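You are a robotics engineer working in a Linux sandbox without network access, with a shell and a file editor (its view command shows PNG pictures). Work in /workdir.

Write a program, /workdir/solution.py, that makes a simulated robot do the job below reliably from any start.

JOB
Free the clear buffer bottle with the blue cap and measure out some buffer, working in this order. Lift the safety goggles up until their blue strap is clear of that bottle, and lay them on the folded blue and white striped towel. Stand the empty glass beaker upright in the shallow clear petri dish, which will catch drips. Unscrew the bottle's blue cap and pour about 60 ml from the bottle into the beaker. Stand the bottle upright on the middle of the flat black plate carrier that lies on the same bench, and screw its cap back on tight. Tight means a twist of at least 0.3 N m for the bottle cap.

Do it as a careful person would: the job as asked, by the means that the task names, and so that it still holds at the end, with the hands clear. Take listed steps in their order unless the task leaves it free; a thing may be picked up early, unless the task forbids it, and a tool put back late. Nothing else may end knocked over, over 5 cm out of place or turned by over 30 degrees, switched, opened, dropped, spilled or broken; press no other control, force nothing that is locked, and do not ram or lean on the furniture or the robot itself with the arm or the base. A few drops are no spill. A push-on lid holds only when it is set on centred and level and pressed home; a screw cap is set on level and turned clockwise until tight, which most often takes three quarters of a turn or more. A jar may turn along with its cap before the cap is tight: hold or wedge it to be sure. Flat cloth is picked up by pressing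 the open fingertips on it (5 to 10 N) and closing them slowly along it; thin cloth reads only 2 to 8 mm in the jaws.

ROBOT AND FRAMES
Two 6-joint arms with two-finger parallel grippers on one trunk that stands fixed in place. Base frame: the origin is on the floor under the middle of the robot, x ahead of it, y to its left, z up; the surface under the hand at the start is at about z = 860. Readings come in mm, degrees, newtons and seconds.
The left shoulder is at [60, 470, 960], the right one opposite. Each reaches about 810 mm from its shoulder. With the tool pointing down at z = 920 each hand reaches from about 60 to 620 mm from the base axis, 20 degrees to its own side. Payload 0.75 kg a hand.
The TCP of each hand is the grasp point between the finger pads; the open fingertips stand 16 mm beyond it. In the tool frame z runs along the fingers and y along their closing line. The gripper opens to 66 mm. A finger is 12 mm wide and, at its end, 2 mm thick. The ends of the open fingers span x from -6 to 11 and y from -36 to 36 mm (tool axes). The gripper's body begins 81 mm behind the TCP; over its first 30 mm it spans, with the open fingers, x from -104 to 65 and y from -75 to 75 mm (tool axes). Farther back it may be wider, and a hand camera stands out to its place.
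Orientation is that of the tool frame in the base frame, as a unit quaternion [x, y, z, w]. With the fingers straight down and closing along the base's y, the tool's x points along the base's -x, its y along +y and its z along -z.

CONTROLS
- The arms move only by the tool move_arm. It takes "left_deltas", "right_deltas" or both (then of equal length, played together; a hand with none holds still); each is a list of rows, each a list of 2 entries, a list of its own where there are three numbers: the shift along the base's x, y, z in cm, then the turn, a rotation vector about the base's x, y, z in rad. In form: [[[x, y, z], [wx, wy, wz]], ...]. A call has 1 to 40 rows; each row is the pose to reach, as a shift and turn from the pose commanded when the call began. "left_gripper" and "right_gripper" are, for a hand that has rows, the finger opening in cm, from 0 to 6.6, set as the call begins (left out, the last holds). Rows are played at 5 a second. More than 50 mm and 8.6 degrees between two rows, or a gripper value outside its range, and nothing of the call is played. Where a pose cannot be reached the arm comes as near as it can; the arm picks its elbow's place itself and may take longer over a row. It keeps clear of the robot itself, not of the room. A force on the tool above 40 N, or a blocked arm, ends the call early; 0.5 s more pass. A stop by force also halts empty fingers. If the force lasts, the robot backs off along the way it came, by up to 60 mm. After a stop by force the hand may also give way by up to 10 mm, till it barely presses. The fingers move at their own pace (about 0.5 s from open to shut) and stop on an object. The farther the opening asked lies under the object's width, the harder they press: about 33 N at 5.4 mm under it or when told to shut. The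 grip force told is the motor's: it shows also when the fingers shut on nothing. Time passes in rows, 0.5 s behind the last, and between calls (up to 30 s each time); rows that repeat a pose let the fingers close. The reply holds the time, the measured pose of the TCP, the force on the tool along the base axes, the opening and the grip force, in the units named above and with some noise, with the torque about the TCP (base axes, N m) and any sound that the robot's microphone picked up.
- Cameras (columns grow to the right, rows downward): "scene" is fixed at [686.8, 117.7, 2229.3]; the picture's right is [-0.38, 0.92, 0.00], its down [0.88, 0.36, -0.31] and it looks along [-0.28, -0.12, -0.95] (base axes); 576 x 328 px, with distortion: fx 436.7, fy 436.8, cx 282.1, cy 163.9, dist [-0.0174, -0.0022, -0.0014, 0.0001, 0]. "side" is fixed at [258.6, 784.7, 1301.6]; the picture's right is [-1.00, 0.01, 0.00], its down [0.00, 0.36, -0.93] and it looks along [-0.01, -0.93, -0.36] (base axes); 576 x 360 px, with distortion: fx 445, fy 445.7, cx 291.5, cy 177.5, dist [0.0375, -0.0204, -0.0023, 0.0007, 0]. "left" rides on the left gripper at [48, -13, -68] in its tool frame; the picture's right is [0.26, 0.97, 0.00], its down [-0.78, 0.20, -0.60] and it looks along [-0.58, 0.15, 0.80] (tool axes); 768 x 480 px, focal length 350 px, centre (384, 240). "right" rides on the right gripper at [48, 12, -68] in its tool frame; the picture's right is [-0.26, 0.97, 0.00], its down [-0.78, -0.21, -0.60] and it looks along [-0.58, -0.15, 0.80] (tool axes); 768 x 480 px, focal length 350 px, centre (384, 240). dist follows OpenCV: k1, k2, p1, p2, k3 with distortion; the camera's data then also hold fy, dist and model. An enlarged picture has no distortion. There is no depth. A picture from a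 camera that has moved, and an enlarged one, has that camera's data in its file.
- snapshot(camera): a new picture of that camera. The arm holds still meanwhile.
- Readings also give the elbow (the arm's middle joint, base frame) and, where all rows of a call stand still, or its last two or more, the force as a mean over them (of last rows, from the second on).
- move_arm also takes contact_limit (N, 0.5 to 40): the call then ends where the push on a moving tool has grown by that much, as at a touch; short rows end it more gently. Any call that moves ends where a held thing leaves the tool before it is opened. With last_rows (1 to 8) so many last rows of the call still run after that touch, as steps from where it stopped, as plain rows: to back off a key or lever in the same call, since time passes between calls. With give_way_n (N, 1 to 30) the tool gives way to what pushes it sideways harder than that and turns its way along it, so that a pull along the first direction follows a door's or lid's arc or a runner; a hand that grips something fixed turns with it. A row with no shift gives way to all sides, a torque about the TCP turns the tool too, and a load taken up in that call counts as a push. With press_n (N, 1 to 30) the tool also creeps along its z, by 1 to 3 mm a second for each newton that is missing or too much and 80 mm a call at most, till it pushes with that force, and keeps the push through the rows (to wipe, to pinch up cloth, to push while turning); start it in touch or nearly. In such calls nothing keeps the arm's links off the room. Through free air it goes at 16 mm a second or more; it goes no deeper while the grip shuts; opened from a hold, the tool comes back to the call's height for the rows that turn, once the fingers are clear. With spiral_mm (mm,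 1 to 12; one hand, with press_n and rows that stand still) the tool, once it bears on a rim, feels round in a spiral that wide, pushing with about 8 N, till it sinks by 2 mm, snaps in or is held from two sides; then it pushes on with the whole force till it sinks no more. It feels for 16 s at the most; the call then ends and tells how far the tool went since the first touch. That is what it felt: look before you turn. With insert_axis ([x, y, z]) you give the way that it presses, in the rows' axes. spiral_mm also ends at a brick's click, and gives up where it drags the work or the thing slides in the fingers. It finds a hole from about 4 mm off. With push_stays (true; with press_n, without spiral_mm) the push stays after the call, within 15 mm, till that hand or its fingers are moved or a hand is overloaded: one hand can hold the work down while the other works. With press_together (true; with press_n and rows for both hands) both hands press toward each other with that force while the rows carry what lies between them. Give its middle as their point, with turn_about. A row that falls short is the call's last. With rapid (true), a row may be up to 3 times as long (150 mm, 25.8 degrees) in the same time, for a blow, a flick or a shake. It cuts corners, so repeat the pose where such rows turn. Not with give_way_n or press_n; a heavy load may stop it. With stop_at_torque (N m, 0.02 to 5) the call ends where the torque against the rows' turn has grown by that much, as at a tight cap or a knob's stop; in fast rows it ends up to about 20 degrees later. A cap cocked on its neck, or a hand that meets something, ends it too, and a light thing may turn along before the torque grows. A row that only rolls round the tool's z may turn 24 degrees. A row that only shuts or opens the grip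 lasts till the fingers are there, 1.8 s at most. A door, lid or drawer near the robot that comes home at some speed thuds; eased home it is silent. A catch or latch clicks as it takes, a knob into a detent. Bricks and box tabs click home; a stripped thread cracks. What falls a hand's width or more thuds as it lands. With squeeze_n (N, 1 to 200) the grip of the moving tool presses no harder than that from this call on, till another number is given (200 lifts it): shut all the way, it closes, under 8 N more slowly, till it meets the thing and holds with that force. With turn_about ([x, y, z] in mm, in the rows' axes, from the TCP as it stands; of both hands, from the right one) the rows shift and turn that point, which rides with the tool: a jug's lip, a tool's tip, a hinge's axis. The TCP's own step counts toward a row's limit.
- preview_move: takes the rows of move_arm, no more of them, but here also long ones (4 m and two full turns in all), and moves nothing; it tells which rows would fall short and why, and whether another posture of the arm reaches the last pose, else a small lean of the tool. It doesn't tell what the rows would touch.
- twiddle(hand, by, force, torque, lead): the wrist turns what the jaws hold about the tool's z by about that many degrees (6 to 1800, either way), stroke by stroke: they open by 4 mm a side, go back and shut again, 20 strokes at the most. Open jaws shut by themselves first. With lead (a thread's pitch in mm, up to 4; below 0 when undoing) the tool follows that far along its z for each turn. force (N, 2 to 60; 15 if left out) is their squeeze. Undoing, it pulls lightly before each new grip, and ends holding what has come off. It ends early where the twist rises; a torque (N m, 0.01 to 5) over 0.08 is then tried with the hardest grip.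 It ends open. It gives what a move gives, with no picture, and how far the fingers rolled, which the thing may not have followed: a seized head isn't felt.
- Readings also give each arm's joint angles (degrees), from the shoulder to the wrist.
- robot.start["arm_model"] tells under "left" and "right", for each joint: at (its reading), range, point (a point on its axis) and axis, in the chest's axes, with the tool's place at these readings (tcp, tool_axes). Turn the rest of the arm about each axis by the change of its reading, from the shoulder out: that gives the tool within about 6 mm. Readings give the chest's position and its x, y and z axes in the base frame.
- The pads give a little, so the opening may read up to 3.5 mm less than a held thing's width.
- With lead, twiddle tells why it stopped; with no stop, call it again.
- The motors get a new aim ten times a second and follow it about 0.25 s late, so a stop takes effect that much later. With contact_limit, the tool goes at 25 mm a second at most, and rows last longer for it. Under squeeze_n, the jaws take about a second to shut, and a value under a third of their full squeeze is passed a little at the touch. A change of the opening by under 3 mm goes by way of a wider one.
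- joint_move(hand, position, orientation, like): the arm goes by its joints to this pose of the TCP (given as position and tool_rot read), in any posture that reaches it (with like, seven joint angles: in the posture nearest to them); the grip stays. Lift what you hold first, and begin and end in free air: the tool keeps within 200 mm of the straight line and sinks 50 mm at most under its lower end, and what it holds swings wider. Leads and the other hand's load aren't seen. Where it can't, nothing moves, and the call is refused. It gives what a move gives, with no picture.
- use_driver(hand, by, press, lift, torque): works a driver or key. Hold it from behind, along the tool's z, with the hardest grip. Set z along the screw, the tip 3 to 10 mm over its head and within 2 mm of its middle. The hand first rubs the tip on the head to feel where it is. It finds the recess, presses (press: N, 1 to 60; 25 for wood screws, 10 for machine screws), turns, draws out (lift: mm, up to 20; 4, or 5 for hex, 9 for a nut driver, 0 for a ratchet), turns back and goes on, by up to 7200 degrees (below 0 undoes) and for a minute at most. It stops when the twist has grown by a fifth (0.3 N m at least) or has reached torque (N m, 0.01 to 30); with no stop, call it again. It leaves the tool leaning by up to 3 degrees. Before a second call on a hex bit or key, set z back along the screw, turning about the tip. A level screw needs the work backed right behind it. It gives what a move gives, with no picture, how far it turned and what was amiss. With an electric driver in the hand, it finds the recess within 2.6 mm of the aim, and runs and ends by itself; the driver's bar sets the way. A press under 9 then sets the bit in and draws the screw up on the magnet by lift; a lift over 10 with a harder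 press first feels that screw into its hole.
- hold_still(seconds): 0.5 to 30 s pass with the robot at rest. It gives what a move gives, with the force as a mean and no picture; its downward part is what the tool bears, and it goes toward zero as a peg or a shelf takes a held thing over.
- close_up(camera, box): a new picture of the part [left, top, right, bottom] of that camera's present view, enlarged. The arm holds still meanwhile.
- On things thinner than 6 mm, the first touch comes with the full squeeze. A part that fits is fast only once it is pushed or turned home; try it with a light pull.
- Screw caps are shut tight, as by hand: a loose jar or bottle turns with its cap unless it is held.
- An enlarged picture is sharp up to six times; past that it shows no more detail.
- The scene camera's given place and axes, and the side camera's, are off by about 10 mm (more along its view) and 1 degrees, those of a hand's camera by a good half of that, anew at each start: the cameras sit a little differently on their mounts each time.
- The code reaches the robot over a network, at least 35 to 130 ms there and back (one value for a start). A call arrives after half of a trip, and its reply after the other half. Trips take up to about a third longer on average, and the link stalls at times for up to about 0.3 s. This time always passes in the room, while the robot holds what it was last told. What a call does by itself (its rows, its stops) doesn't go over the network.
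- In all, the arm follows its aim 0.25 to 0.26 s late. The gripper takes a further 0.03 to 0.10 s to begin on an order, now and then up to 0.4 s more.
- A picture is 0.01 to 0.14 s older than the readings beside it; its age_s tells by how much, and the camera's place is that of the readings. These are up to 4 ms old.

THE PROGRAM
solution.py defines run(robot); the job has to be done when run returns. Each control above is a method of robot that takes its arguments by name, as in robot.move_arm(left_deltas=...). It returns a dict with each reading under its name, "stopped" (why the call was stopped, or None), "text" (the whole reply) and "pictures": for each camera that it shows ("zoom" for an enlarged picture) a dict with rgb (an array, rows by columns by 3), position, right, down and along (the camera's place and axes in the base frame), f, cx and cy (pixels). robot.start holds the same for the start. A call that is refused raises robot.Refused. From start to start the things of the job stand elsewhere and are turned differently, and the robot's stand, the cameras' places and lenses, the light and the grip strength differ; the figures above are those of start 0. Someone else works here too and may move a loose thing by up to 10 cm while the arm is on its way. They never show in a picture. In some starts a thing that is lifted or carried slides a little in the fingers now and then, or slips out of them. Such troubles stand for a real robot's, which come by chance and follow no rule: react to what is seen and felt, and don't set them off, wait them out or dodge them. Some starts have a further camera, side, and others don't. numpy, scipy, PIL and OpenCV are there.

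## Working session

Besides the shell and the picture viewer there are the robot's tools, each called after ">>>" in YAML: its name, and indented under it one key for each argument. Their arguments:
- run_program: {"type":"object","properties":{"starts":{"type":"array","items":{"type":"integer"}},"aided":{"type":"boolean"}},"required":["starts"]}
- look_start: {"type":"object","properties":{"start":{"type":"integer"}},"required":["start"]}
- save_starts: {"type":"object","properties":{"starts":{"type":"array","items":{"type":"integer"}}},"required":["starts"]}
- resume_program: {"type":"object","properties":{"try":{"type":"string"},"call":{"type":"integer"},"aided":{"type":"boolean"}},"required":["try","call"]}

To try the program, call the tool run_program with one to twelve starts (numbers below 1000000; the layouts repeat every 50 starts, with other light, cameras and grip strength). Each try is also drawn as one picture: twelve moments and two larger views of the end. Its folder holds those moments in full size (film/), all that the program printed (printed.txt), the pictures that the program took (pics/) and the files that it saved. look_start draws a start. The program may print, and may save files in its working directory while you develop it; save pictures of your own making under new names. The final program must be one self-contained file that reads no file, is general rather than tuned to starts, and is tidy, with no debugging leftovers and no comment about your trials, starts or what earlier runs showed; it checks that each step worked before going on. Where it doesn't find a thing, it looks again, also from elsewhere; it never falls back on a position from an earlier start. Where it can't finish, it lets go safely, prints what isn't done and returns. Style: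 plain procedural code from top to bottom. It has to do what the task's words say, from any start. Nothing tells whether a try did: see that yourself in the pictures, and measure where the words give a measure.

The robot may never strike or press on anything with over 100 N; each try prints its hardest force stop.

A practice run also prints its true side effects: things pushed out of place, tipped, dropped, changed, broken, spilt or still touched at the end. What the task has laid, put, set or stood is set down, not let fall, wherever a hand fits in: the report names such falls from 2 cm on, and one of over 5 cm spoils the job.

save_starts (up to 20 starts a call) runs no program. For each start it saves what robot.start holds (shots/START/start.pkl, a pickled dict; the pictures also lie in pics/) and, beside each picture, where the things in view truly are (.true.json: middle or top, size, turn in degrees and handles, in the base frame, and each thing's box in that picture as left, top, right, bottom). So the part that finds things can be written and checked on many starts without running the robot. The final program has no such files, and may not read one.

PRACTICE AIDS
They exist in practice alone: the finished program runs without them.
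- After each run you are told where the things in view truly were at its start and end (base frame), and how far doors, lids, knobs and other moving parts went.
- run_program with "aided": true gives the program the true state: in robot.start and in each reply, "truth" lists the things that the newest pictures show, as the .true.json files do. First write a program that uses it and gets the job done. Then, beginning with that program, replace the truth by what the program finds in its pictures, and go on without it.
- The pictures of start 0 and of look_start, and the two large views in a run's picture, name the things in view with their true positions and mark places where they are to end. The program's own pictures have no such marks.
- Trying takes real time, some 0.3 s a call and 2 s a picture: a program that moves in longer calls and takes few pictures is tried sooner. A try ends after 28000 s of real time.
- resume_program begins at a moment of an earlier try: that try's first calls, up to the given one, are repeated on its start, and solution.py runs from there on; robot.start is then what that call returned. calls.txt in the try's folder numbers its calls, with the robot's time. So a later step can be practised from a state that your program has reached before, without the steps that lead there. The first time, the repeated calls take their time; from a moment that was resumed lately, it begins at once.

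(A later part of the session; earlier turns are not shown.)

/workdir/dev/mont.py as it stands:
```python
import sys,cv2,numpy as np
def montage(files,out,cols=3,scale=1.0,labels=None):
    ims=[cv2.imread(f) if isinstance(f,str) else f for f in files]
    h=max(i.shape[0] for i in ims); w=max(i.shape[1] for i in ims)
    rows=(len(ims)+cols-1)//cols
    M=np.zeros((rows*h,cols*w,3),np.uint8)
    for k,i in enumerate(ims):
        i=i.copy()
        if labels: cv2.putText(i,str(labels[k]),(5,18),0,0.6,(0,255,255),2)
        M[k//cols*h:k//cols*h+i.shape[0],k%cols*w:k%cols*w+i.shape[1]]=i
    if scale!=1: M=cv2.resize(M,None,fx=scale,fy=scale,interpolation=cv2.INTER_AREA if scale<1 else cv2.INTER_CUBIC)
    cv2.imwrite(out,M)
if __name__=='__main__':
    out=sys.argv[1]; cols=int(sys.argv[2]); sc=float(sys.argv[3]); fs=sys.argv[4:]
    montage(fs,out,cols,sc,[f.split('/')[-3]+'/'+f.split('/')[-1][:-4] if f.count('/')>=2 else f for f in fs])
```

View /workdir/pics/m1.png

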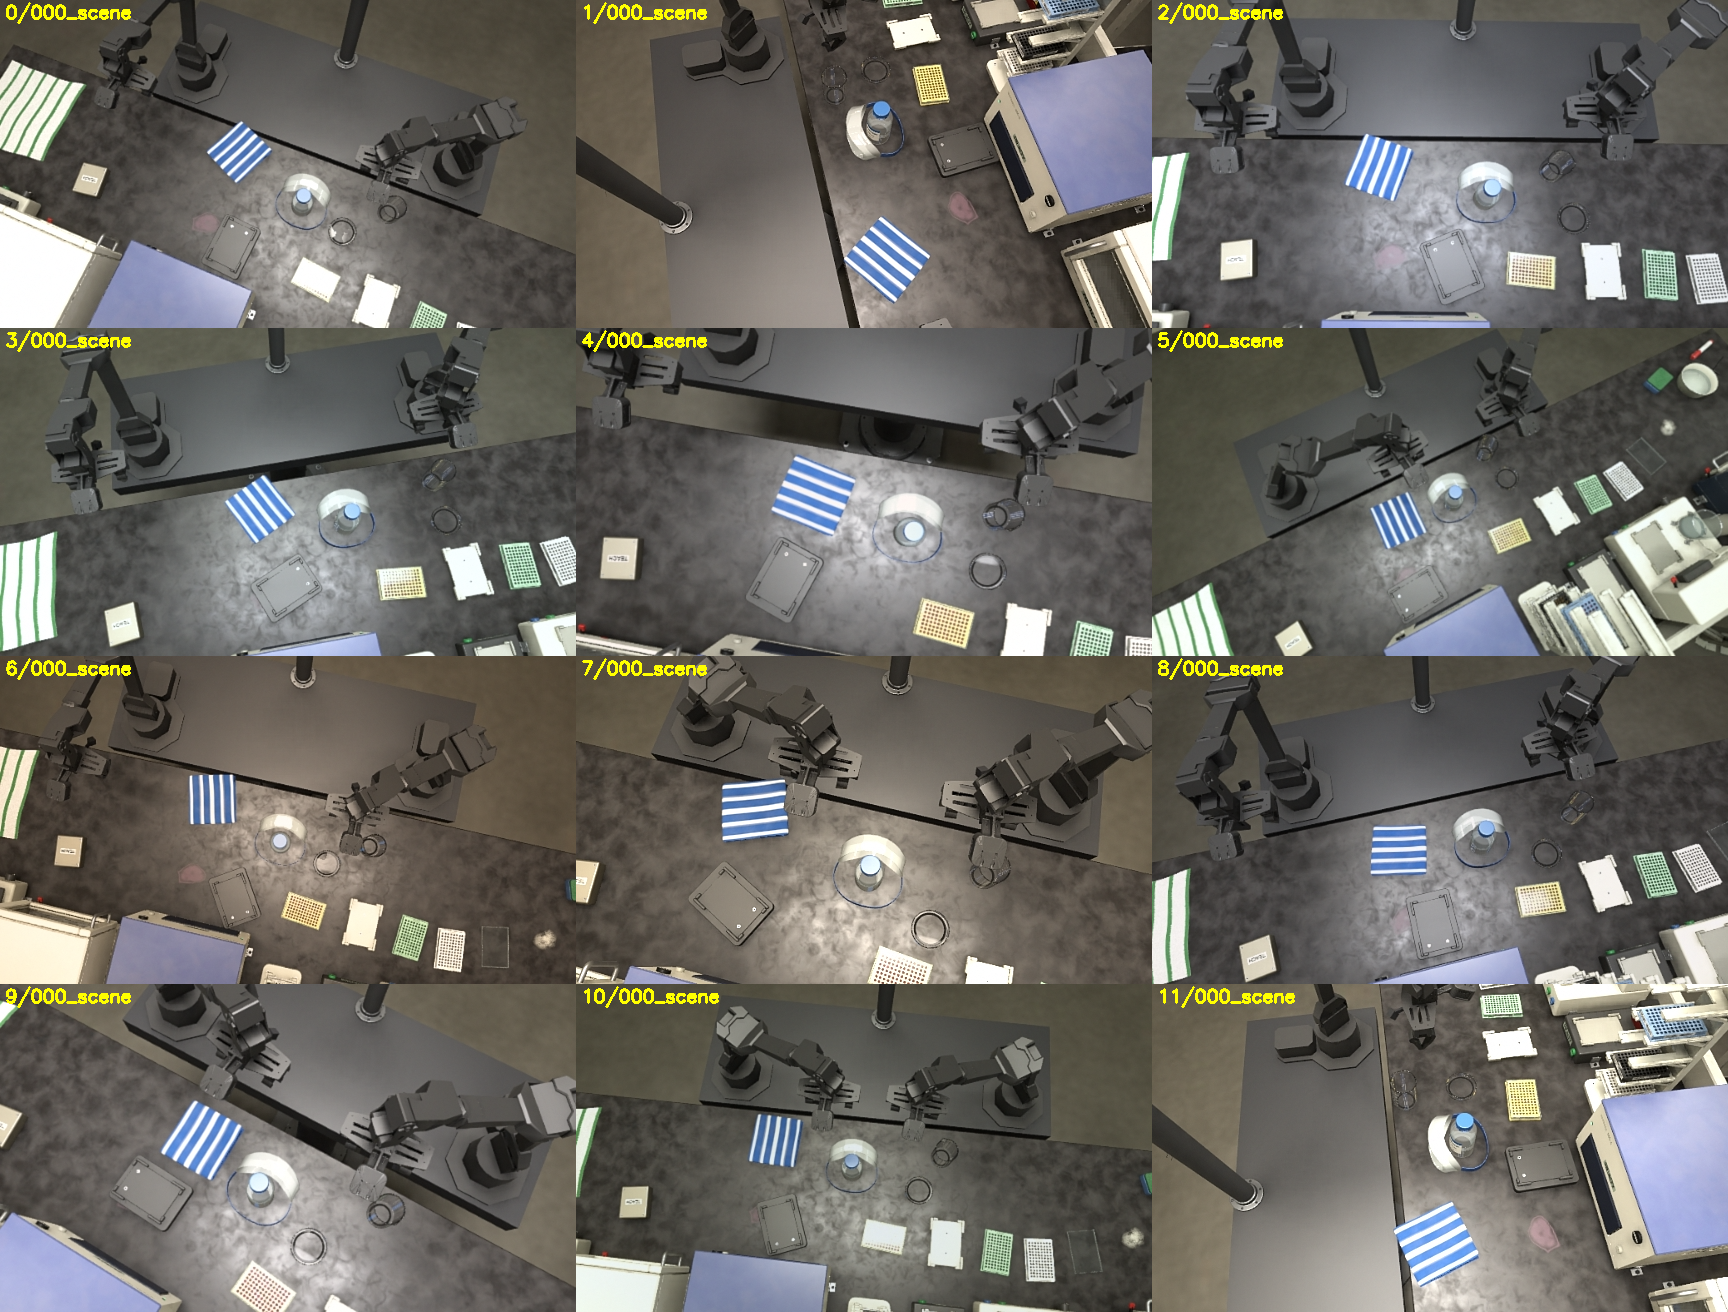

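View /workdir/pics/m2.png

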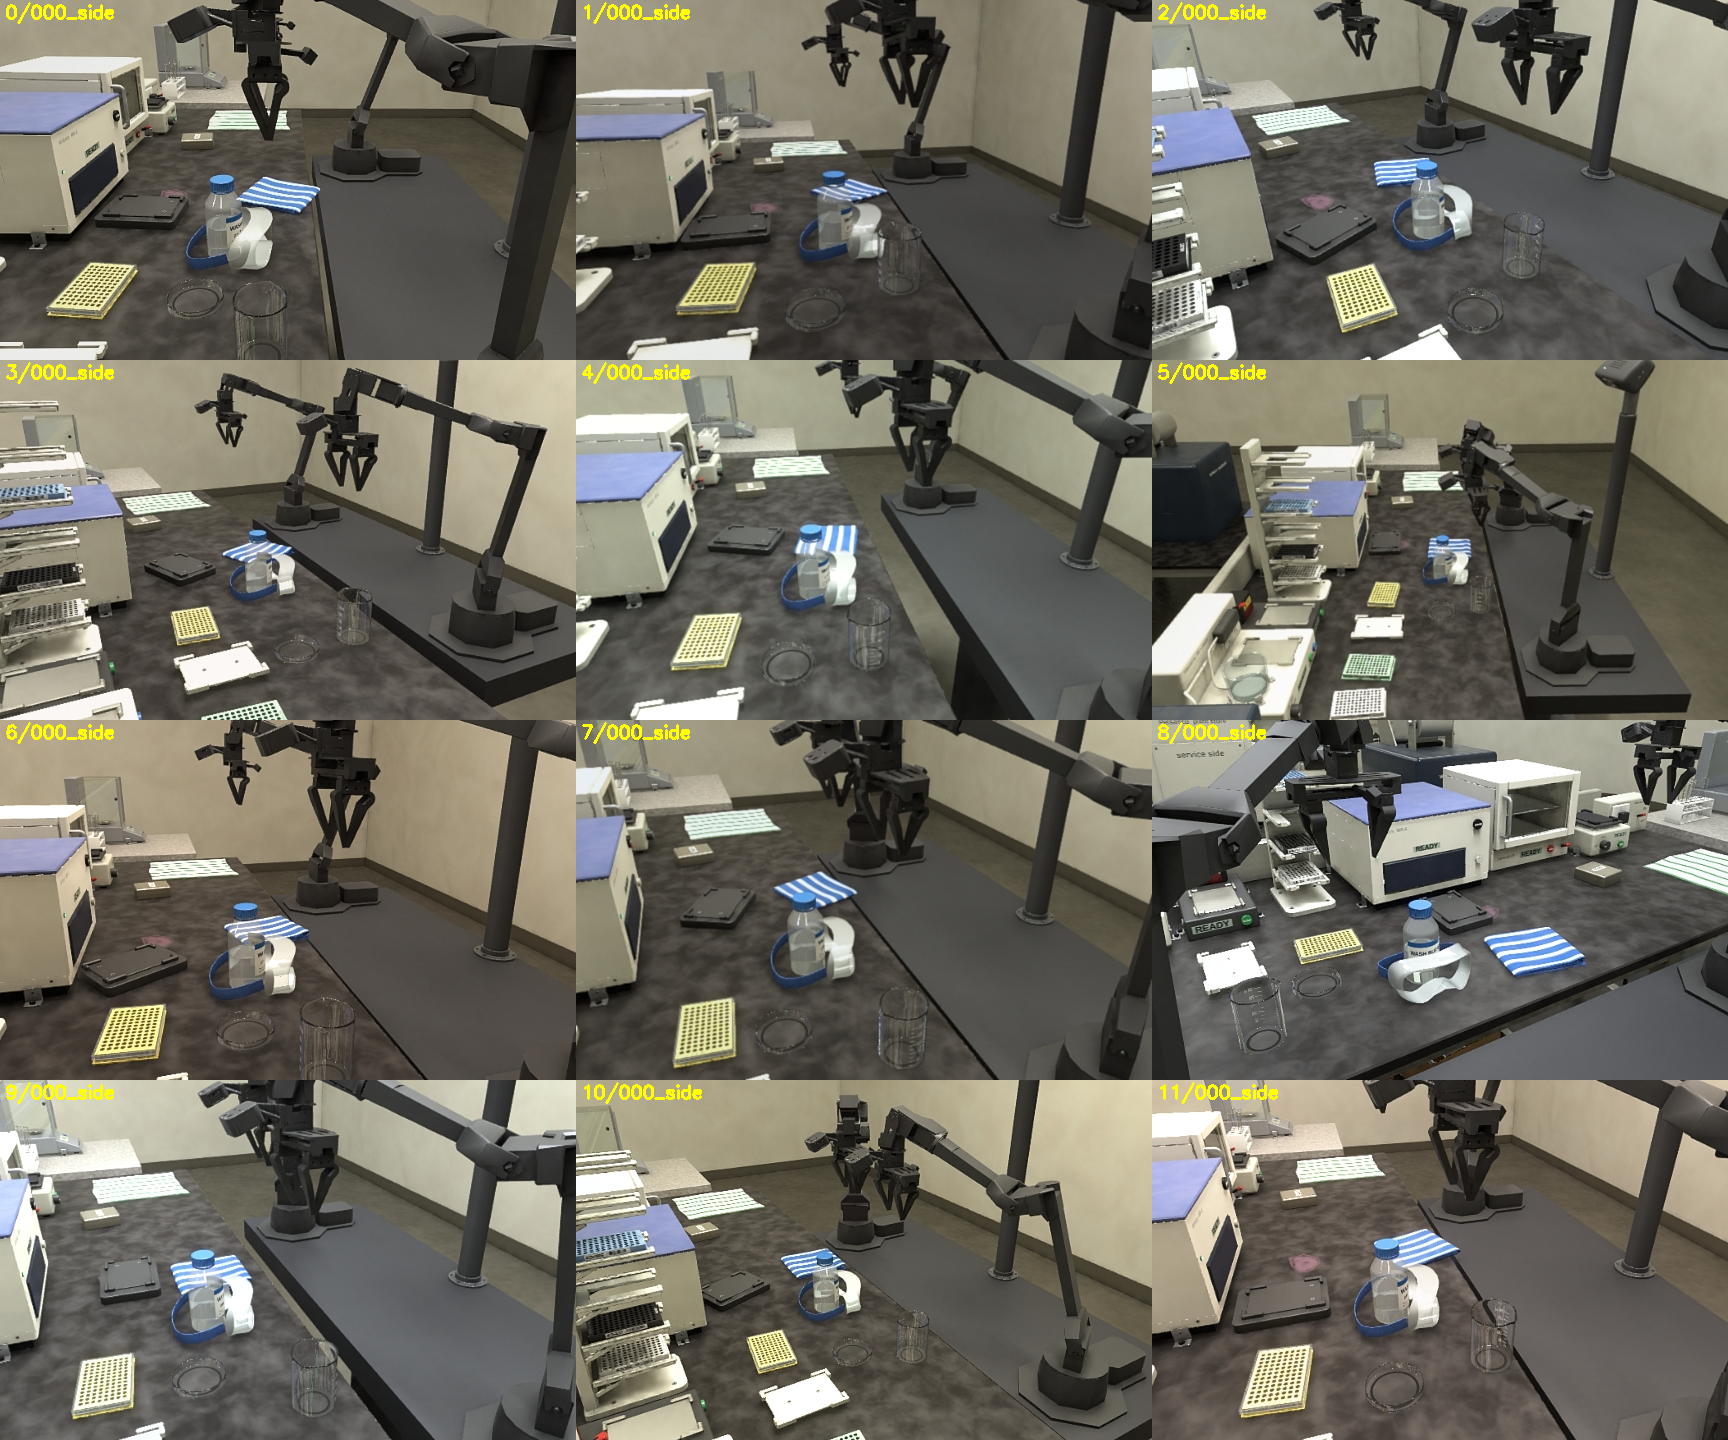

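```bash
cd /workdir; cat > solution.py <<'E'
import numpy as np, cv2
def proj(c,P):
    d=np.array(P,float)-c['position']
    z=d@c['along']
    return c['cx']+c['f']*(d@c['right'])/z, c['cy']+c['f']*(d@c['down'])/z, z
def run(robot):
    s=robot.start
    print(s.keys())
    T={t['name']:t for t in s['truth'] if 'centre' in t or t['name']=='bench carrier'}
    for cam in ['side','scene']:
        c=s['pictures'][cam]
        for n,r in [('buffer bottle',110),('lab beaker',80),('petri dish',80),('bench carrier',120)]:
            u,v,z=proj(c,T[n].get('centre',T[n].get('top')))
            h=r*c['f']/z
            try:
                o=robot.close_up(camera=cam,box=[int(u-h*1.3),int(v-h),int(u+h*1.3),int(v+h)])
                p=o['pictures']['zoom']
                print(cam,n,p['rgb'].shape,{k:v for k,v in p.items() if k!='rgb'})
                print(o['text'])
            except robot.Refused as e: print(e)
    o=robot.move_arm(left_deltas=[[[0,0,1],[0,0,0]]])
    print(o['text'],o['pictures'].keys(),o.keys())
    o=robot.preview_move(left_deltas=[[[0,-30,1],[0,0,0]],[[30,-30,1],[0,0,0]]])
    print(o)
E
```

```text
(no output)
```

>>> run_program:
  starts: [2]
  aided: true

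```text
start 2: the program ran to its end; ended at 1 s after 10 calls; force stops 0; side effects: none; picture: runs/003_start2/film.png
truly, at the start (base frame, mm): safety goggles middle [365.0, 50.0, 897.0], turned -90.0 degrees; blotting towel top [285.0, -250.0, 876.0], turned -109.0 degrees; lab beaker middle [292.0, 248.0, 907.0], turned -101.0 degrees; petri dish top [429.0, 298.0, 864.0], turned 71.0 degrees; buffer bottle middle [375.0, 50.0, 934.0], turned -90.0 degrees; bench carrier top [555.0, -46.0, 884.0], turned -68.0 degrees; bottle cap middle [375.0, 50.0, 1003.0], turned -90.0 degrees; petri dish middle [429.0, 298.0, 867.0], turned 71.0 degrees; blotting towel middle [285.0, -250.0, 868.0], turned -109.0 degrees; teaching block middle [550.0, -610.0, 877.0], turned -82.0 degrees; plate lid middle [570.0, 170.0, 872.0], turned -6.0 degrees; microplate middle [570.0, 170.0, 867.0], turned -6.0 degrees; bench plate reader open key middle [671.0, -278.0, 1042.0], slid to -0.0 (shut 0.0, open 3.0); plate nest middle [570.0, 360.0, 872.0], turned -90.0 degrees
truly, at the end (base frame, mm): safety goggles middle [365.0, 50.0, 897.0], turned -90.0 degrees; blotting towel top [285.0, -250.0, 876.0], turned -109.0 degrees; lab beaker middle [292.0, 248.0, 907.0], turned -101.0 degrees; petri dish top [429.0, 298.0, 864.0], turned 71.0 degrees; buffer bottle middle [375.0, 50.0, 934.0], turned -90.0 degrees; bench carrier top [555.0, -46.0, 884.0], turned -68.0 degrees; bottle cap middle [375.0, 50.0, 1003.0], turned -90.0 degrees; petri dish middle [429.0, 298.0, 867.0], turned 71.0 degrees; blotting towel middle [285.0, -250.0, 868.0], turned -109.0 degrees; teaching block middle [550.0, -610.0, 877.0], turned -82.0 degrees; plate lid middle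 [570.0, 170.0, 872.0], turned -6.0 degrees; microplate middle [570.0, 170.0, 867.0], turned -6.0 degrees; bench plate reader open key middle [671.0, -278.0, 1042.0], slid to -0.0 (shut 0.0, open 3.0); plate nest middle [570.0, 360.0, 872.0], turned -90.0 degrees
truly, parts that move: bench plate reader open key slides from 0 (shut) to 3 (open) mm: -0 at the start, -0 to -0 on the way, -0 at the end
torque', 'right_finger_gap', 'right_finger_force', 'right_joint angles', 'right_elbow', "left joints allow a turn about the tool's z of", 'chest position', 'chest axes', 'truth', 'pictures'])
{'stopped': None, 'text': 'left hand would fall short: row 1, 2 (row 1: joint 5 at its end (1 is at the shoulder); short by 165.0 mm and 0.0 degrees; no clear posture reaches the last pose from here)', 'left hand would fall short': 'row 1, 2 (row 1: joint 5 at its end (1 is at the shoulder); short by 165.0 mm and 0.0 degrees; no clear posture reaches the last pose from here)', 'truth': [{'name': 'safety goggles', 'centre': [365.0, 50.0, 897.0], 'size': [164.0, 159.0, 76.0], 'yaw': -90.0, 'tilt': 1, 'foot_top_z': [859.0, 936.0]}, {'name': 'blotting towel', 'top': [285.0, -250.0, 876.0], 'size': [150.0, 156.0], 'yaw': -109.0}, {'name': 'lab beaker', 'centre': [292.0, 248.0, 907.0], 'size': [75.0, 71.0, 95.0], 'yaw': -101.0, 'tilt': 0, 'foot_top_z': [860.0, 955.0]}, {'name': 'petri dish', 'top': [429.0, 298.0, 864.0], 'size': [61.0, 61.0], 'yaw': 71.0}, {'name': 'buffer bottle', 'centre': [375.0, 50.0, 934.0], 'size': [66.0, 66.0, 148.0], 'yaw': -90.0, 'tilt': 0, 'foot_top_z': [860.0, 1008.0]}, {'name': 'bench carrier', 'top': [555.0, -46.0, 884.0], 'size': [89.0, 131.0], 'yaw': -68.0}, {'name': 'bottle cap', 'centre': [375.0, 50.0, 1003.0], 'size': [42.0, 42.0, 16.0], 'yaw': -90.0, 'tilt':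 0, 'foot_top_z': [995.0, 1011.0]}, {'name': 'petri dish', 'centre': [429.0, 298.0, 867.0], 'size': [88.0, 88.0, 14.0], 'yaw': 71.0, 'tilt': 0, 'foot_top_z': [860.0, 874.0]}, {'name': 'blotting towel', 'centre': [285.0, -250.0, 868.0], 'size': [158.0, 164.0, 17.0], 'yaw': -109.0, 'tilt': 0, 'foot_top_z': [860.0, 877.0]}, {'name': 'teaching block', 'centre': [550.0, -610.0, 877.0], 'size': [86.0, 100.0, 34.0], 'yaw': -82.0, 'tilt': 0, 'foot_top_z': [860.0, 894.0]}, {'name': 'plate lid', 'centre': [570.0, 170.0, 872.0], 'size': [86.0, 128.0, 9.0], 'yaw': -6.0, 'tilt': 0, 'foot_top_z': [867.0, 876.0]}, {'name': 'microplate', 'centre': [570.0, 170.0, 867.0], 'size': [86.0, 128.0, 14.0], 'yaw': -6.0, 'tilt': 0, 'foot_top_z': [860.0, 874.0]}, {'name': 'bench plate reader open key', 'centre': [671.0, -278.0, 1042.0], 'handles': [[668.0, -278.0, 1042.0]], 'moves': 'slides', 'axis': [1.0, 0.0, 0.0], 'now': -0.0, 'shut_open': [0.0, 3.0]}, {'name': 'plate nest', 'centre': [570.0, 360.0, 872.0], 'size': [104.0, 146.0, 24.0], 'yaw': -90.0, 'tilt': 0, 'foot_top_z': [860.0, 884.0]}], 'pictures': {}}
```

```bash
cd /workdir; ls runs/003_start2 runs/003_start2/pics; head -c 2500 runs/003_start2/printed.txt; echo ......; tail -n 32 runs/003_start2/printed.txt | cut -c1-700; cat runs/003_start2/calls.txt
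```

```text
runs/003_start2:
calls.txt
film
film.png
pics
printed.txt
solution.py

runs/003_start2/pics:
000_left.json
000_left.png
000_right.json
000_right.png
000_scene.json
000_scene.png
000_side.json
000_side.png
001_zoom.json
001_zoom.png
002_zoom.json
002_zoom.png
003_zoom.json
003_zoom.png
004_zoom.json
004_zoom.png
005_zoom.json
005_zoom.png
006_zoom.json
006_zoom.png
007_zoom.json
007_zoom.png
dict_keys(['stopped', 'text', 'time', 'left_position', 'left_tool_rot', 'left_force', 'left_torque', 'left_finger_gap', 'left_finger_force', 'left_joint angles', 'left_elbow', 'right_position', 'right_tool_rot', 'right_force', 'right_torque', 'right_finger_gap', 'right_finger_force', 'right_joint angles', 'right_elbow', 'chest position', 'chest axes', 'truth', 'pictures', 'arm_model'])
side buffer bottle (358, 576, 3) {'position': array([ 714.9,  694.6, 1320.2]), 'right': array([-0.8566,  0.516 ,  0.    ]), 'down': array([ 0.2128,  0.3533, -0.911 ]), 'along': array([-0.4701, -0.7803, -0.4124]), 'f': 1335.6, 'cx': 356.9, 'cy': 96.9, 'age_s': 0.089}
3.29 times; it has an f, cx and cy of its own
side lab beaker (358, 576, 3) {'position': array([ 714.9,  694.6, 1320.2]), 'right': array([-0.8566,  0.516 ,  0.    ]), 'down': array([ 0.2128,  0.3533, -0.911 ]), 'along': array([-0.4701, -0.7803, -0.4124]), 'f': 1601.5, 'cx': -3.1, 'cy': -104.7, 'age_s': 0.116}
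3.95 times; it has an f, cx and cy of its own
365 is not a number from 0 to 360
side bench carrier (358, 576, 3) {'position': array([ 714.9,  694.6, 1320.2]), 'right': array([-0.8566,  0.516 ,  0.    ]), 'down': array([ 0.2128,  0.3533, -0.911 ]), 'along': array([-0.4701, -0.7803, -0.4124]), 'f': 1244.9, 'cx': 652.9, 'cy': 29.0, 'age_s': 0.102}
3.07 times; it has an f, cx and cy of its own
scene buffer bottle (326, 576, 3) {'position': array([ 584.8, -109.9, 1913.7]), 'right': array([-0.0117,  0.9999,  0.    ]), 'down': array([ 0.9596,  0.0112, -0.2811]), 'along': array([-0.281 , -0.0033, -0.9597]), 'f': 1487.7, 'cx': 47.7, 'cy': 51.2, 'age_s': 0.099}
3.97 times; it has an f, cx and cy of its own
scene lab beaker (326, 576, 3) {'position': array([ 584.8, -109.9, 1913.7]), 'right': array([-0.0117,  0.9999,  0.    ]), 'down': array([ 0.9596,  0.0112, -0.2811]), 'along': array([-0.281 , -0.0033, -0.9597]), 'f': 2140.4, 'cx': -449.6, 'cy': 153.1, 'age_s': 0.082}
5.71 times; it has an f, cx and cy of its own
scene petri dish (326, 576, 3) {'position': array([ 584.8, -109.9, 1913.7]), 'right': array([-0.0117,  0.9999,  0.    ]), 'down': array([ 0.9596,  0.0112, -0.2811]), 'along': array([-0.281 , -0.0033, -0.9597]), 'f': 2091.7, 'cx': -531.8, 'cy': -134.9, 'age_s': 0.109}
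5.58 times; it has an f, cx and cy of its own
scene bench carrier (326, 576, 3) {'position': array([ 584.8, -109.9, 1913.7]), 'right': array([-0.0117,  0.9999,  0.    ]), 'down': array([ 0.9596,  0.0112, -0.2811]), 'along': array([-0.281 , -0.003......
365 is not a number from 0 to 360
side bench carrier (358, 576, 3) {'position': array([ 714.9,  694.6, 1320.2]), 'right': array([-0.8566,  0.516 ,  0.    ]), 'down': array([ 0.2128,  0.3533, -0.911 ]), 'along': array([-0.4701, -0.7803, -0.4124]), 'f': 1244.9, 'cx': 652.9, 'cy': 29.0, 'age_s': 0.102}
3.07 times; it has an f, cx and cy of its own
scene buffer bottle (326, 576, 3) {'position': array([ 584.8, -109.9, 1913.7]), 'right': array([-0.0117,  0.9999,  0.    ]), 'down': array([ 0.9596,  0.0112, -0.2811]), 'along': array([-0.281 , -0.0033, -0.9597]), 'f': 1487.7, 'cx': 47.7, 'cy': 51.2, 'age_s': 0.099}
3.97 times; it has an f, cx and cy of its own
scene lab beaker (326, 576, 3) {'position': array([ 584.8, -109.9, 1913.7]), 'right': array([-0.0117,  0.9999,  0.    ]), 'down': array([ 0.9596,  0.0112, -0.2811]), 'along': array([-0.281 , -0.0033, -0.9597]), 'f': 2140.4, 'cx': -449.6, 'cy': 153.1, 'age_s': 0.082}
5.71 times; it has an f, cx and cy of its own
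scene petri dish (326, 576, 3) {'position': array([ 584.8, -109.9, 1913.7]), 'right': array([-0.0117,  0.9999,  0.    ]), 'down': array([ 0.9596,  0.0112, -0.2811]), 'along': array([-0.281 , -0.0033, -0.9597]), 'f': 2091.7, 'cx': -531.8, 'cy': -134.9, 'age_s': 0.109}
5.58 times; it has an f, cx and cy of its own
scene bench carrier (326, 576, 3) {'position': array([ 584.8, -109.9, 1913.7]), 'right': array([-0.0117,  0.9999,  0.    ]), 'down': array([ 0.9596,  0.0112, -0.2811]), 'along': array([-0.281 , -0.0033, -0.9597]), 'f': 1349.6, 'cx': 201.5, 'cy': -191.2, 'age_s': 0.102}
3.60 times; it has an f, cx and cy of its own
time: 1.4
left_position: [269.7, 230.4, 1171.7]
left_tool_rot: [0.001, 1.0, 0.004, -0.004]
left_force: [-9.9, 10.6, -14.9]
left_torque: [-0.26, -0.21, -0.04]
left_finger_gap: 66.0
left_finger_force: 0.1
left_joint angles: [48.8, -3.6, 0.0, 72.4, 0.0, 111.8, 48.7]
left_elbow: [86.2, 439.6, 1263.2]
right_position: [300.4, -470.1, 1158.4]
right_tool_rot: [0.002, 1.0, 0.0, -0.003]
right_force: [-0.8, 0.8, -2.1]
right_torque: [0.02, -0.3, 0.03]
right_finger_gap: 66.0
right_finger_force: 0.1
right_joint angles: [0.0, -19.2, 0.0, 90.7, 0.0, 108.9, 0.2]
right_elbow: [17.0, -471.3, 1263.9]
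left joints allow a turn about the tool's z of: [220.0, -120.0]
chest position: [0.1, 0.1, 960.1]
chest axes: [[1.0, 0.0, 0.0], [0.0, 1.0, 0.0], [0.0, 0.0, 1.0]] dict_keys([]) dict_keys(['stopped', 'text', 'time', 'left_position', 'left_tool_rot', 'left_force', 'left_torque', 'left_finger_gap', 'left_finger_force', 'left_joint angles', 'left_elbow', 'right_position', 'right_tool_rot', 'right_force', 'right_torque', 'right_finger_gap', 'right_finger_force', 'right_joint angles', 'right_elbow', "left joints allow a turn about the tool's z of", 'chest position', 'chest axes', 'truth', 'pictures'])
{'stopped': None, 'text': 'left hand would fall short: row 1, 2 (row 1: joint 5 at its end (1 is at the shoulder); short by 165.0 mm and 0.0 degrees; no clear posture reaches the last pose from here)', 'left hand would fall short': 'row 1, 2 (row 1: joint 5 at its end (1 is at the shoulder); short by 165.0 mm and 0.0 degrees; no clear posture reaches the last pose from here)', 'truth': [{'name': 'safety goggles', 'centre': [365.0, 50.0, 897.0], 'size': [164.0, 159.0, 76.0], 'yaw': -90.0, 'tilt': 1, 'foot_top_z': [859.0, 936.0]}, {'name': 'blotting towel', 'top': [285.0, -250.0, 876.0], 'size': [150.0, 156.0], 'yaw': -109.0}, {'name': 'lab beaker', 'centre': [292.0, 248.0, 907.0], 'size': [75
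1 0.2 s close_up
2 0.2 s close_up
3 0.4 s close_up
4 0.4 s close_up
5 0.5 s close_up
6 0.5 s close_up
7 0.6 s close_up
8 1.4 s move_arm
9 1.4 s preview_move
```

```bash
cd /workdir; python3 dev/mont.py pics/m1.png 3 1 runs/003_start2/pics/00[1-7]_zoom.png; python3 dev/mont.py pics/m2.png 1 2 runs/003_start2/pics/001_zoom.png
```

```text
(no output)
```

View /workdir/pics/m1.png

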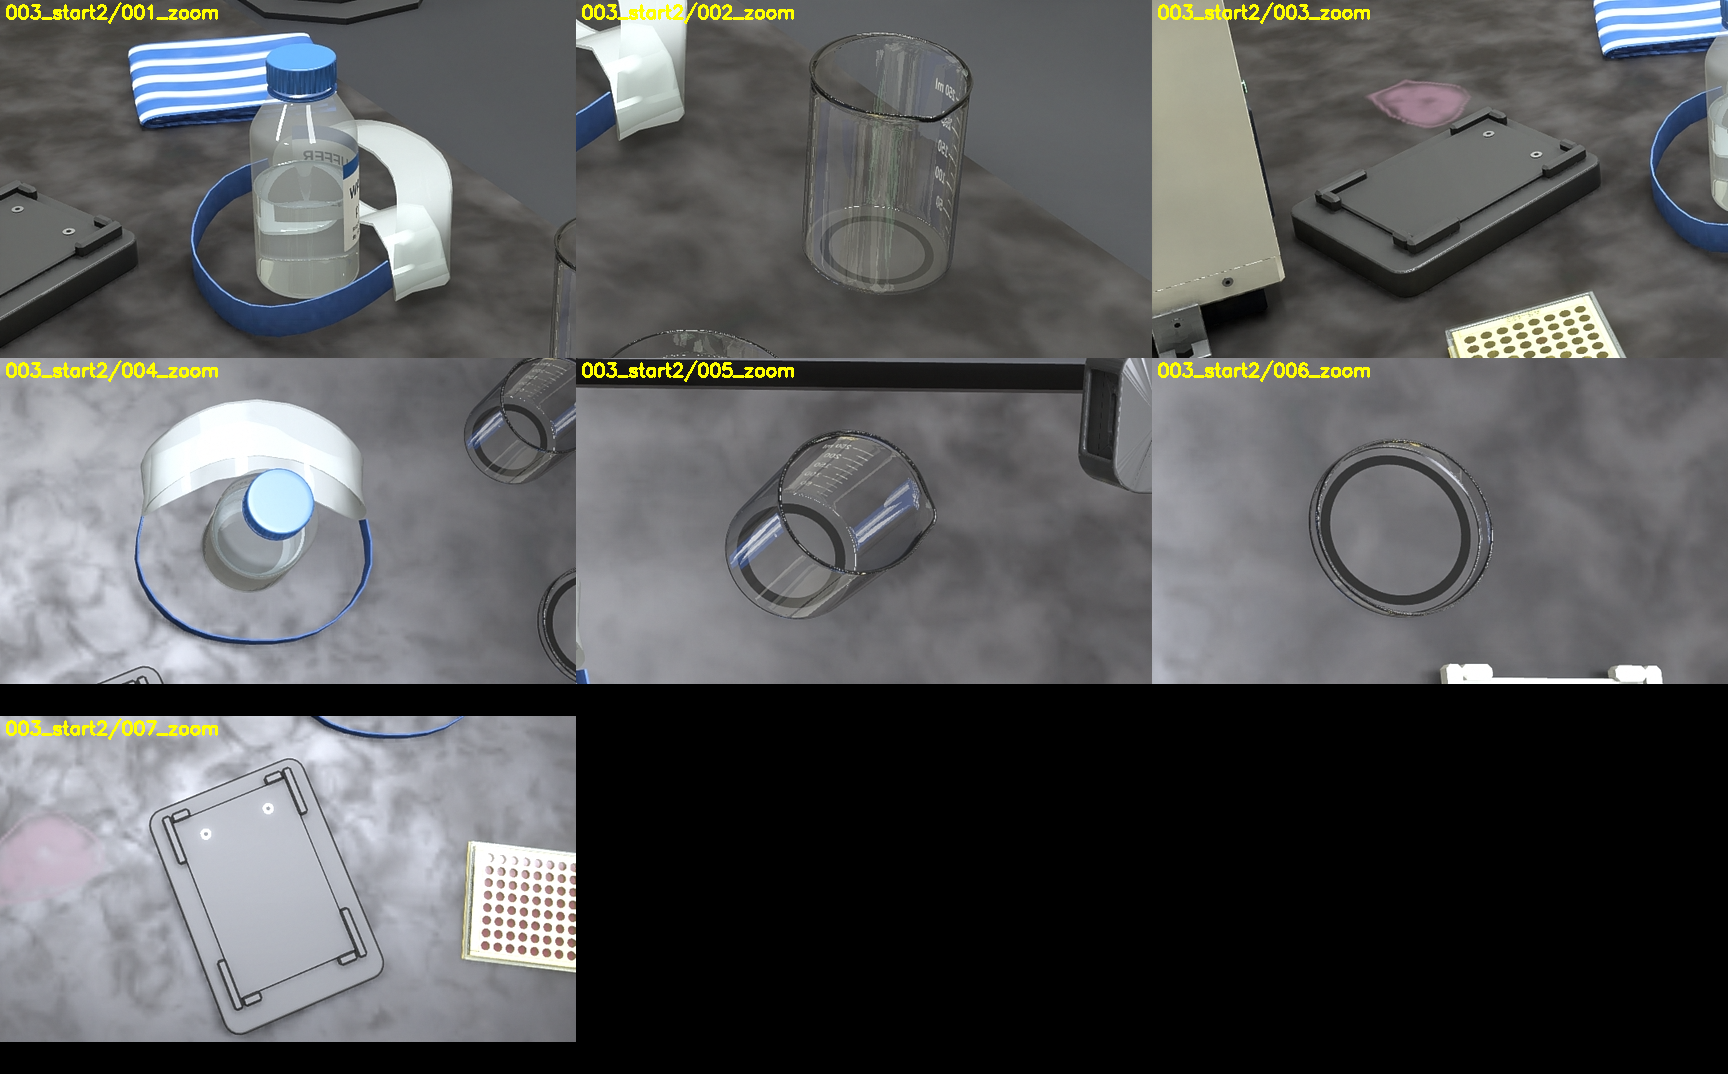

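View /workdir/pics/m2.png

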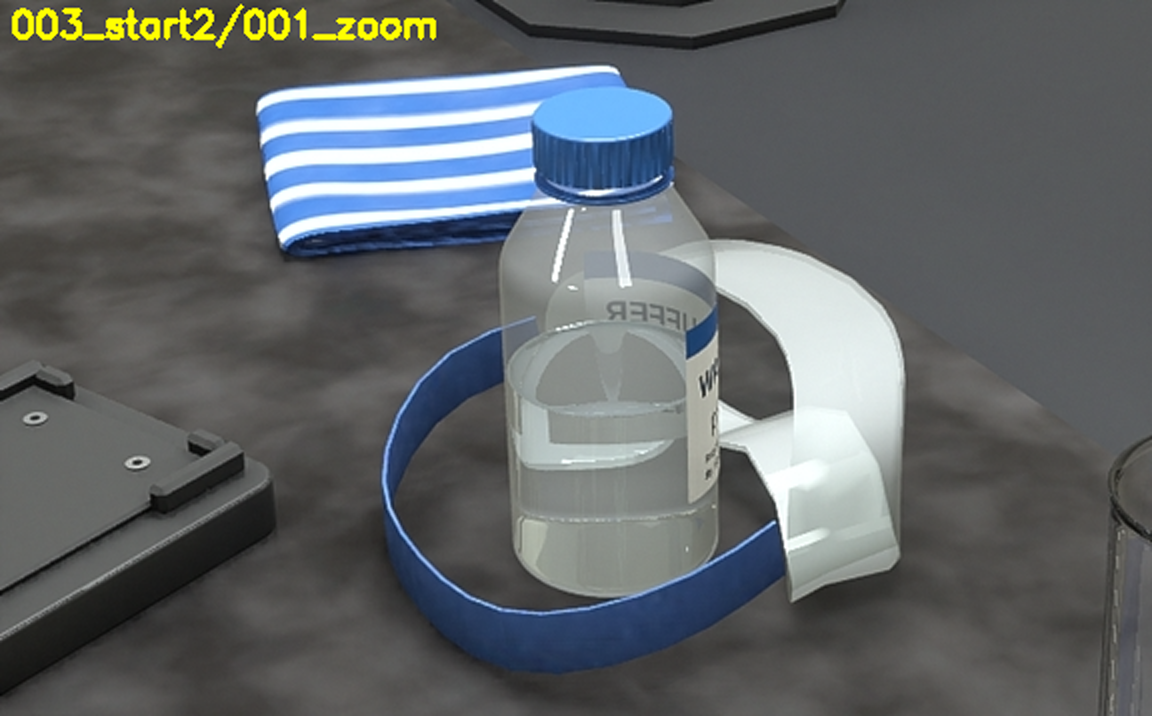

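```bash
cd /workdir; cat > dev/kin.py <<'E'
import numpy as np
from scipy.spatial.transform import Rotation as Rot
def rx(a):
    c,s=np.cos(a),np.sin(a); return np.array([[1,0,0],[0,c,-s],[0,s,c]])
def ry(a):
    c,s=np.cos(a),np.sin(a); return np.array([[c,0,s],[0,1,0],[-s,0,c]])
def rz(a):
    c,s=np.cos(a),np.sin(a); return np.array([[c,-s,0],[s,c,0],[0,0,1]])
SG={'left':-1,'right':1}
SH={'left':np.array([60,470,960.]),'right':np.array([60,-470,960.])}
def q6(hand,q7):
    s=SG[hand]; q=np.radians(q7)
    return np.array([s*q[0],q[1],q[3],s*q[4],q[5],s*q[6]])
def fk(hand,q,full=False):
    R1=rz(q[0]); R2=R1@ry(q[1]); e=SH[hand]+R2@[60,0,300.]
    R3=R2@ry(q[2]); w=e+R3@[0,0,300.]
    R4=R3@rz(q[3]); R5=R4@ry(q[4]); R=R5@rz(q[5]); p=w+R@[0,0,200.]
    if full: return p,R,[SH[hand],SH[hand],e,w,w,w],[R1[:,2],R2[:,1],R3[:,1],R4[:,2],R5[:,1],R[:,2]]
    return p,R
E
cat > dev/boxfit.py <<'E'
import sys; sys.path.insert(0,'dev')
import pickle,json,glob,os
import numpy as np
from kin import *
from scipy.optimize import least_squares
def pts(t):
    n=t['name']; c=np.array(t['centre']); s=np.array(t['size'])
    a=np.linspace(0,2*np.pi,90,endpoint=False)
    if n in('petri dish','bottle cap'):
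        return np.array([[c[0]+s[0]/2*np.cos(x),c[1]+s[0]/2*np.sin(x),c[2]+k*s[2]/2] for x in a for k in(-1,1)])
    if n in('microplate','plate lid','plate nest','teaching block'):
        sx,sy=s[0],s[1]
        return np.array([c+rz(np.radians(t['yaw']))@[i*sx/2,j*sy/2,k*s[2]/2] for i in(-1,1) for j in(-1,1) for k in(-1,1)])
def camR(c): return np.stack([c['right'],c['down'],c['along']],1)
def fit(c,things):
    P=[(pts(t),np.array(t['box'],float),t['name']) for t in things if 'box' in t and 'centre' in t and 'size' in t and pts(t) is not None]
    H,W=c['rgb'].shape[:2]
    def res(x):
        R=Rot.from_rotvec(x[3:]/100).as_matrix()@camR(c); r=[]
        for p,b,n in P:
            d=(p-c['position']-x[:3])@R
            u=c['cx']+c['f']*d[:,0]/d[:,2]; v=c['cy']+c['f']*d[:,1]/d[:,2]
            e=np.array([u.min(),v.min(),u.max(),v.max()])-b
            e*= (b>np.array([0,0,0,0]))&(b<np.array([W,H,W,H]))
            r+=list(e)
        return np.array(r+list(x[:3]/30))
    if len(P)<3: return None
    o=least_squares(res,np.zeros(6),loss='soft_l1')
    return o.x,o.fun,[n for _,_,n in P]
if __name__=='__main__':
  np.set_printoptions(precision=1,suppress=True,linewidth=200)
  for s in range(0,16):
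    st=pickle.load(open(f'shots/{s}/start.pkl','rb'))
    for h in('left','right'):
        p,R=fk(h,q6(h,st[h+'_joint angles']))
        r=fit(st['pictures'][h],json.load(open(f'shots/{s}/pics/000_{h}.true.json'))['things'])
        if r is None: continue
        x,f,n=r
        c=st['pictures'][h]; dR=Rot.from_rotvec(x[3:]/100).as_matrix()
        tcp=c['position']+x[:3]+dR@(np.array(st[h+'_position'])-c['position'])
        print(s,h,'fk',p-st[h+'_position'],'dcam',x[:3],'rot',np.degrees(x[3:]/100),'dtcp',tcp-st[h+'_position'],'rms %.2f'%np.sqrt(np.mean(f**2)),len(n))
E
python3 dev/boxfit.py
cat > dev/reach.py <<'E'
import sys; sys.path.insert(0,'dev')
import json,glob,numpy as np
from kin import *
for s in range(40):
    T={}
    for f in glob.glob(f'shots/{s}/pics/*.true.json'):
        for t in json.load(open(f))['things']:
            if 'centre' in t or t['name']=='bench carrier': T[t['name']]=np.array(t.get('centre',t.get('top')))
    d=lambda n,h:int(np.linalg.norm((T[n]-SH[h])[:2])) if n in T else 0
    print(s,*['%s %d/%d'%(n[-6:],d(n,'left'),d(n,'right')) for n in['buffer bottle','lab beaker','petri dish','bench carrier','blotting towel']], 'readerx',T.get('bench plate reader open key'))
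E
python3 dev/reach.py
```

```text
0 left fk [-0.4 -0.6 -0.2] dcam [10.1 12.7  1. ] rot [ 3.7 -0.   0.1] dtcp [10.1 17.3  2. ] rms 6.78 5
1 left fk [ 0.5 -0.1 -0.5] dcam [-10.1  -1.6   0.7] rot [ 2.2 -0.9  1.8] dtcp [-9.5  2.5  2.1] rms 0.63 3
2 left fk [ 0.4 -0.2 -0.6] dcam [-2.9  3.5  7.9] rot [-1.2  0.3  0.6] dtcp [-3.3  2.5  7.4] rms 1.63 4
3 left fk [-0.1 -0.7  0. ] dcam [-10.8  84.2   9.9] rot [-6.7 -2.4 -4.9] dtcp [-7.2 71.9 11. ] rms 9.18 5
5 left fk [ 0.1 -0.2 -0.4] dcam [-9.1  3.8  2.4] rot [-3.1  2.3  1.3] dtcp [-12.2   1.   -0.1] rms 2.35 5
5 right fk [ 0.5  0.4 -0.4] dcam [-1.3 22.3 35.8] rot [-5.8 -2.4  5. ] dtcp [ 2.7 20.4 39.4] rms 21.47 4
6 left fk [ 0.6 -0.4 -0.4] dcam [-6.4  8.8 -8.8] rot [-2.8 -2.6 -1.7] dtcp [-3.   4.  -7.1] rms 4.36 5
7 left fk [ 0.2 -0.4 -0.4] dcam [-5.1 11.8  9.1] rot [-3.8  2.   2.7] dtcp [-8.   9.3  6.7] rms 4.57 5
8 left fk [ 0.  -0.1 -0.4] dcam [-0.3 -0.6 -5.2] rot [0.3 0.4 2.1] dtcp [-1.2  1.5 -5.5] rms 1.88 5
9 left fk [-0.1 -0.2 -0.2] dcam [-6.3 13.9 -3.1] rot [ 0.9 -1.6  2. ] dtcp [-4.9 16.7 -1.6] rms 5.75 5
10 left fk [ 0.  -0.2 -0.6] dcam [-19.2  -2.1  11.4] rot [-1.7 -0.7 -5.8] dtcp [-17.2  -9.   11.7] rms 6.24 4
10 right fk [-0.3  0.4 -0.2] dcam [-1.5 -1.1 -3. ] rot [ 0.3 -1.2 -1.5] dtcp [-0.5 -2.  -2. ] rms 20.18 4
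11 left fk [ 0.2 -0.4 -0.1] dcam [-6.8  6.8  2.9] rot [-1.  -2.4  1.1] dtcp [-4.1  6.5  4.7] rms 4.57 5
12 left fk [ 0.2 -0.4 -0.3] dcam [ 0.3 16.2 -7.2] rot [-0.6 -2.9  1.4] dtcp [ 3.4 16.8 -4.9] rms 8.08 5
12 right fk [ 0.1  0.1 -0.2] dcam [-55.2  21.6 109.6] rot [-7.5 -0.   3. ] dtcp [-54.3  15.5 111.8] rms 39.19 5
13 left fk [ 0.2 -0.5 -0.1] dcam [-13.   -7.3   1.9] rot [ 1.5 -0.6  1.4] dtcp [-12.7  -4.5   2.7] rms 0.60 3
14 left fk [ 0.2 -0.4 -0.6] dcam [-9.7  1.1 14.6] rot [-3.5  0.9  2. ] dtcp [-11.3  -1.5  13. ] rms 10.72 4
0 bottle 525/607 beaker 282/815 i dish 438/750 arrier 768/625  towel 714/339 readerx [ 671. -278. 1042.]
1 bottle 485/651 beaker 314/756 i dish 397/857 arrier 708/702  towel 751/339 readerx None
2 bottle 525/607 beaker 321/754 i dish 407/852 arrier 715/651  towel 754/314 readerx [ 671. -278. 1042.]
3 bottle 519/676 beaker 285/910 i dish 410/960 arrier 766/635  towel 669/425 readerx None
4 bottle 590/665 beaker 400/805 i dish 519/865 arrier 890/622  towel 750/459 readerx None
5 bottle 525/607 beaker 303/743 i dish 380/808 arrier 861/599  towel 683/425 readerx None
6 bottle 525/607 beaker 296/844 i dish 433/764 arrier 738/668  towel 706/348 readerx [ 671. -278. 1042.]
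7 bottle 525/607 beaker 286/825 i dish 470/793 arrier 845/505  towel 768/293 readerx None
8 bottle 525/607 beaker 307/866 i dish 452/802 arrier 793/608  towel 715/390 readerx [ 671. -278. 1042.]
9 bottle 595/595 beaker 325/795 i dish 518/757 arrier 863/544  towel 740/414 readerx None
10 bottle 607/525 beaker 335/740 i dish 465/728 arrier 880/558  towel 814/288 readerx None
11 bottle 525/607 beaker 309/711 i dish 415/786 arrier 715/668  towel 700/346 readerx [ 671. -278. 1042.]
12 bottle 607/525 beaker 411/779 i dish 530/694 arrier 748/586  towel 872/279 readerx None
13 bottle 556/635 beaker 309/799 i dish 461/816 arrier 860/599  towel 710/393 readerx None
14 bottle 565/565 beaker 320/706 i dish 372/822 arrier 835/531  towel 711/363 readerx None
15 bottle 595/595 beaker 425/686 i dish 411/856 arrier 835/606  towel 767/359 readerx None
16 bottle 525/607 beaker 236/801 i dish 395/886 arrier 852/513  towel 731/362 readerx [ 671. -278. 1042.]
17 bottle 565/565 beaker 290/754 i dish 435/762 arrier 766/619  towel 698/359 readerx None
18 bottle 525/607 beaker 287/880 i dish 422/799 arrier 769/586  towel 737/323 readerx None
19 bottle 525/607 beaker 282/796 i dish 432/770 arrier 799/560  towel 747/356 readerx [ 671. -278. 1042.]
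20 bottle 556/635 beaker 358/894 i dish 463/779 arrier 814/654  towel 769/385 readerx None
21 bottle 595/595 beaker 367/718 i dish 470/811 arrier 894/550  towel 745/372 readerx None
22 bottle 676/519 beaker 413/698 i dish 559/715 arrier 949/557  towel 920/314 readerx None
23 bottle 525/607 beaker 269/817 i dish 407/844 arrier 733/667  towel 712/328 readerx [ 671. -278. 1042.]
24 bottle 525/607 beaker 283/776 i dish 403/840 arrier 758/550  towel 738/324 readerx [ 671. -278. 1042.]
25 bottle 525/607 beaker 285/784 i dish 411/845 arrier 865/565  towel 761/293 readerx [ 671. -278. 1042.]
26 bottle 676/519 beaker 438/648 i dish 458/769 arrier 873/608  towel 810/319 readerx None
27 bottle 485/651 beaker 269/849 i dish 379/902 arrier 801/583  towel 757/347 readerx None
28 bottle 665/590 beaker 424/740 i dish 563/771 arrier 944/611  towel 875/367 readerx None
29 bottle 485/651 beaker 277/889 i dish 432/841 arrier 812/570  towel 602/451 readerx None
30 bottle 595/595 beaker 337/718 i dish 449/860 arrier 787/691  towel 807/307 readerx None
31 bottle 565/565 beaker 351/730 i dish 493/737 arrier 822/563  towel 750/320 readerx None
32 bottle 525/607 beaker 315/743 i dish 399/803 arrier 741/602  towel 776/318 readerx [ 671. -278. 1042.]
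33 bottle 525/607 beaker 346/843 i dish 447/766 arrier 774/614  towel 694/358 readerx [ 671. -278. 1042.]
34 bottle 525/607 beaker 297/742 i dish 467/780 arrier 705/682  towel 754/372 readerx [ 671. -278. 1042.]
35 bottle 665/590 beaker 498/652 i dish 578/732 arrier 940/629  towel 854/378 readerx None
36 bottle 519/676 beaker 317/811 i dish 435/915 arrier 825/624  towel 0/0 readerx None
37 bottle 607/525 beaker 313/720 i dish 492/690 arrier 927/526  towel 791/302 readerx [ 671. -378. 1042.]
38 bottle 485/651 beaker 198/851 i dish 348/766 arrier 741/647  towel 684/409 readerx None
39 bottle 565/565 beaker 236/806 i dish 397/818 arrier 767/574  towel 763/298 readerx [ 671. -328. 1042.]
```

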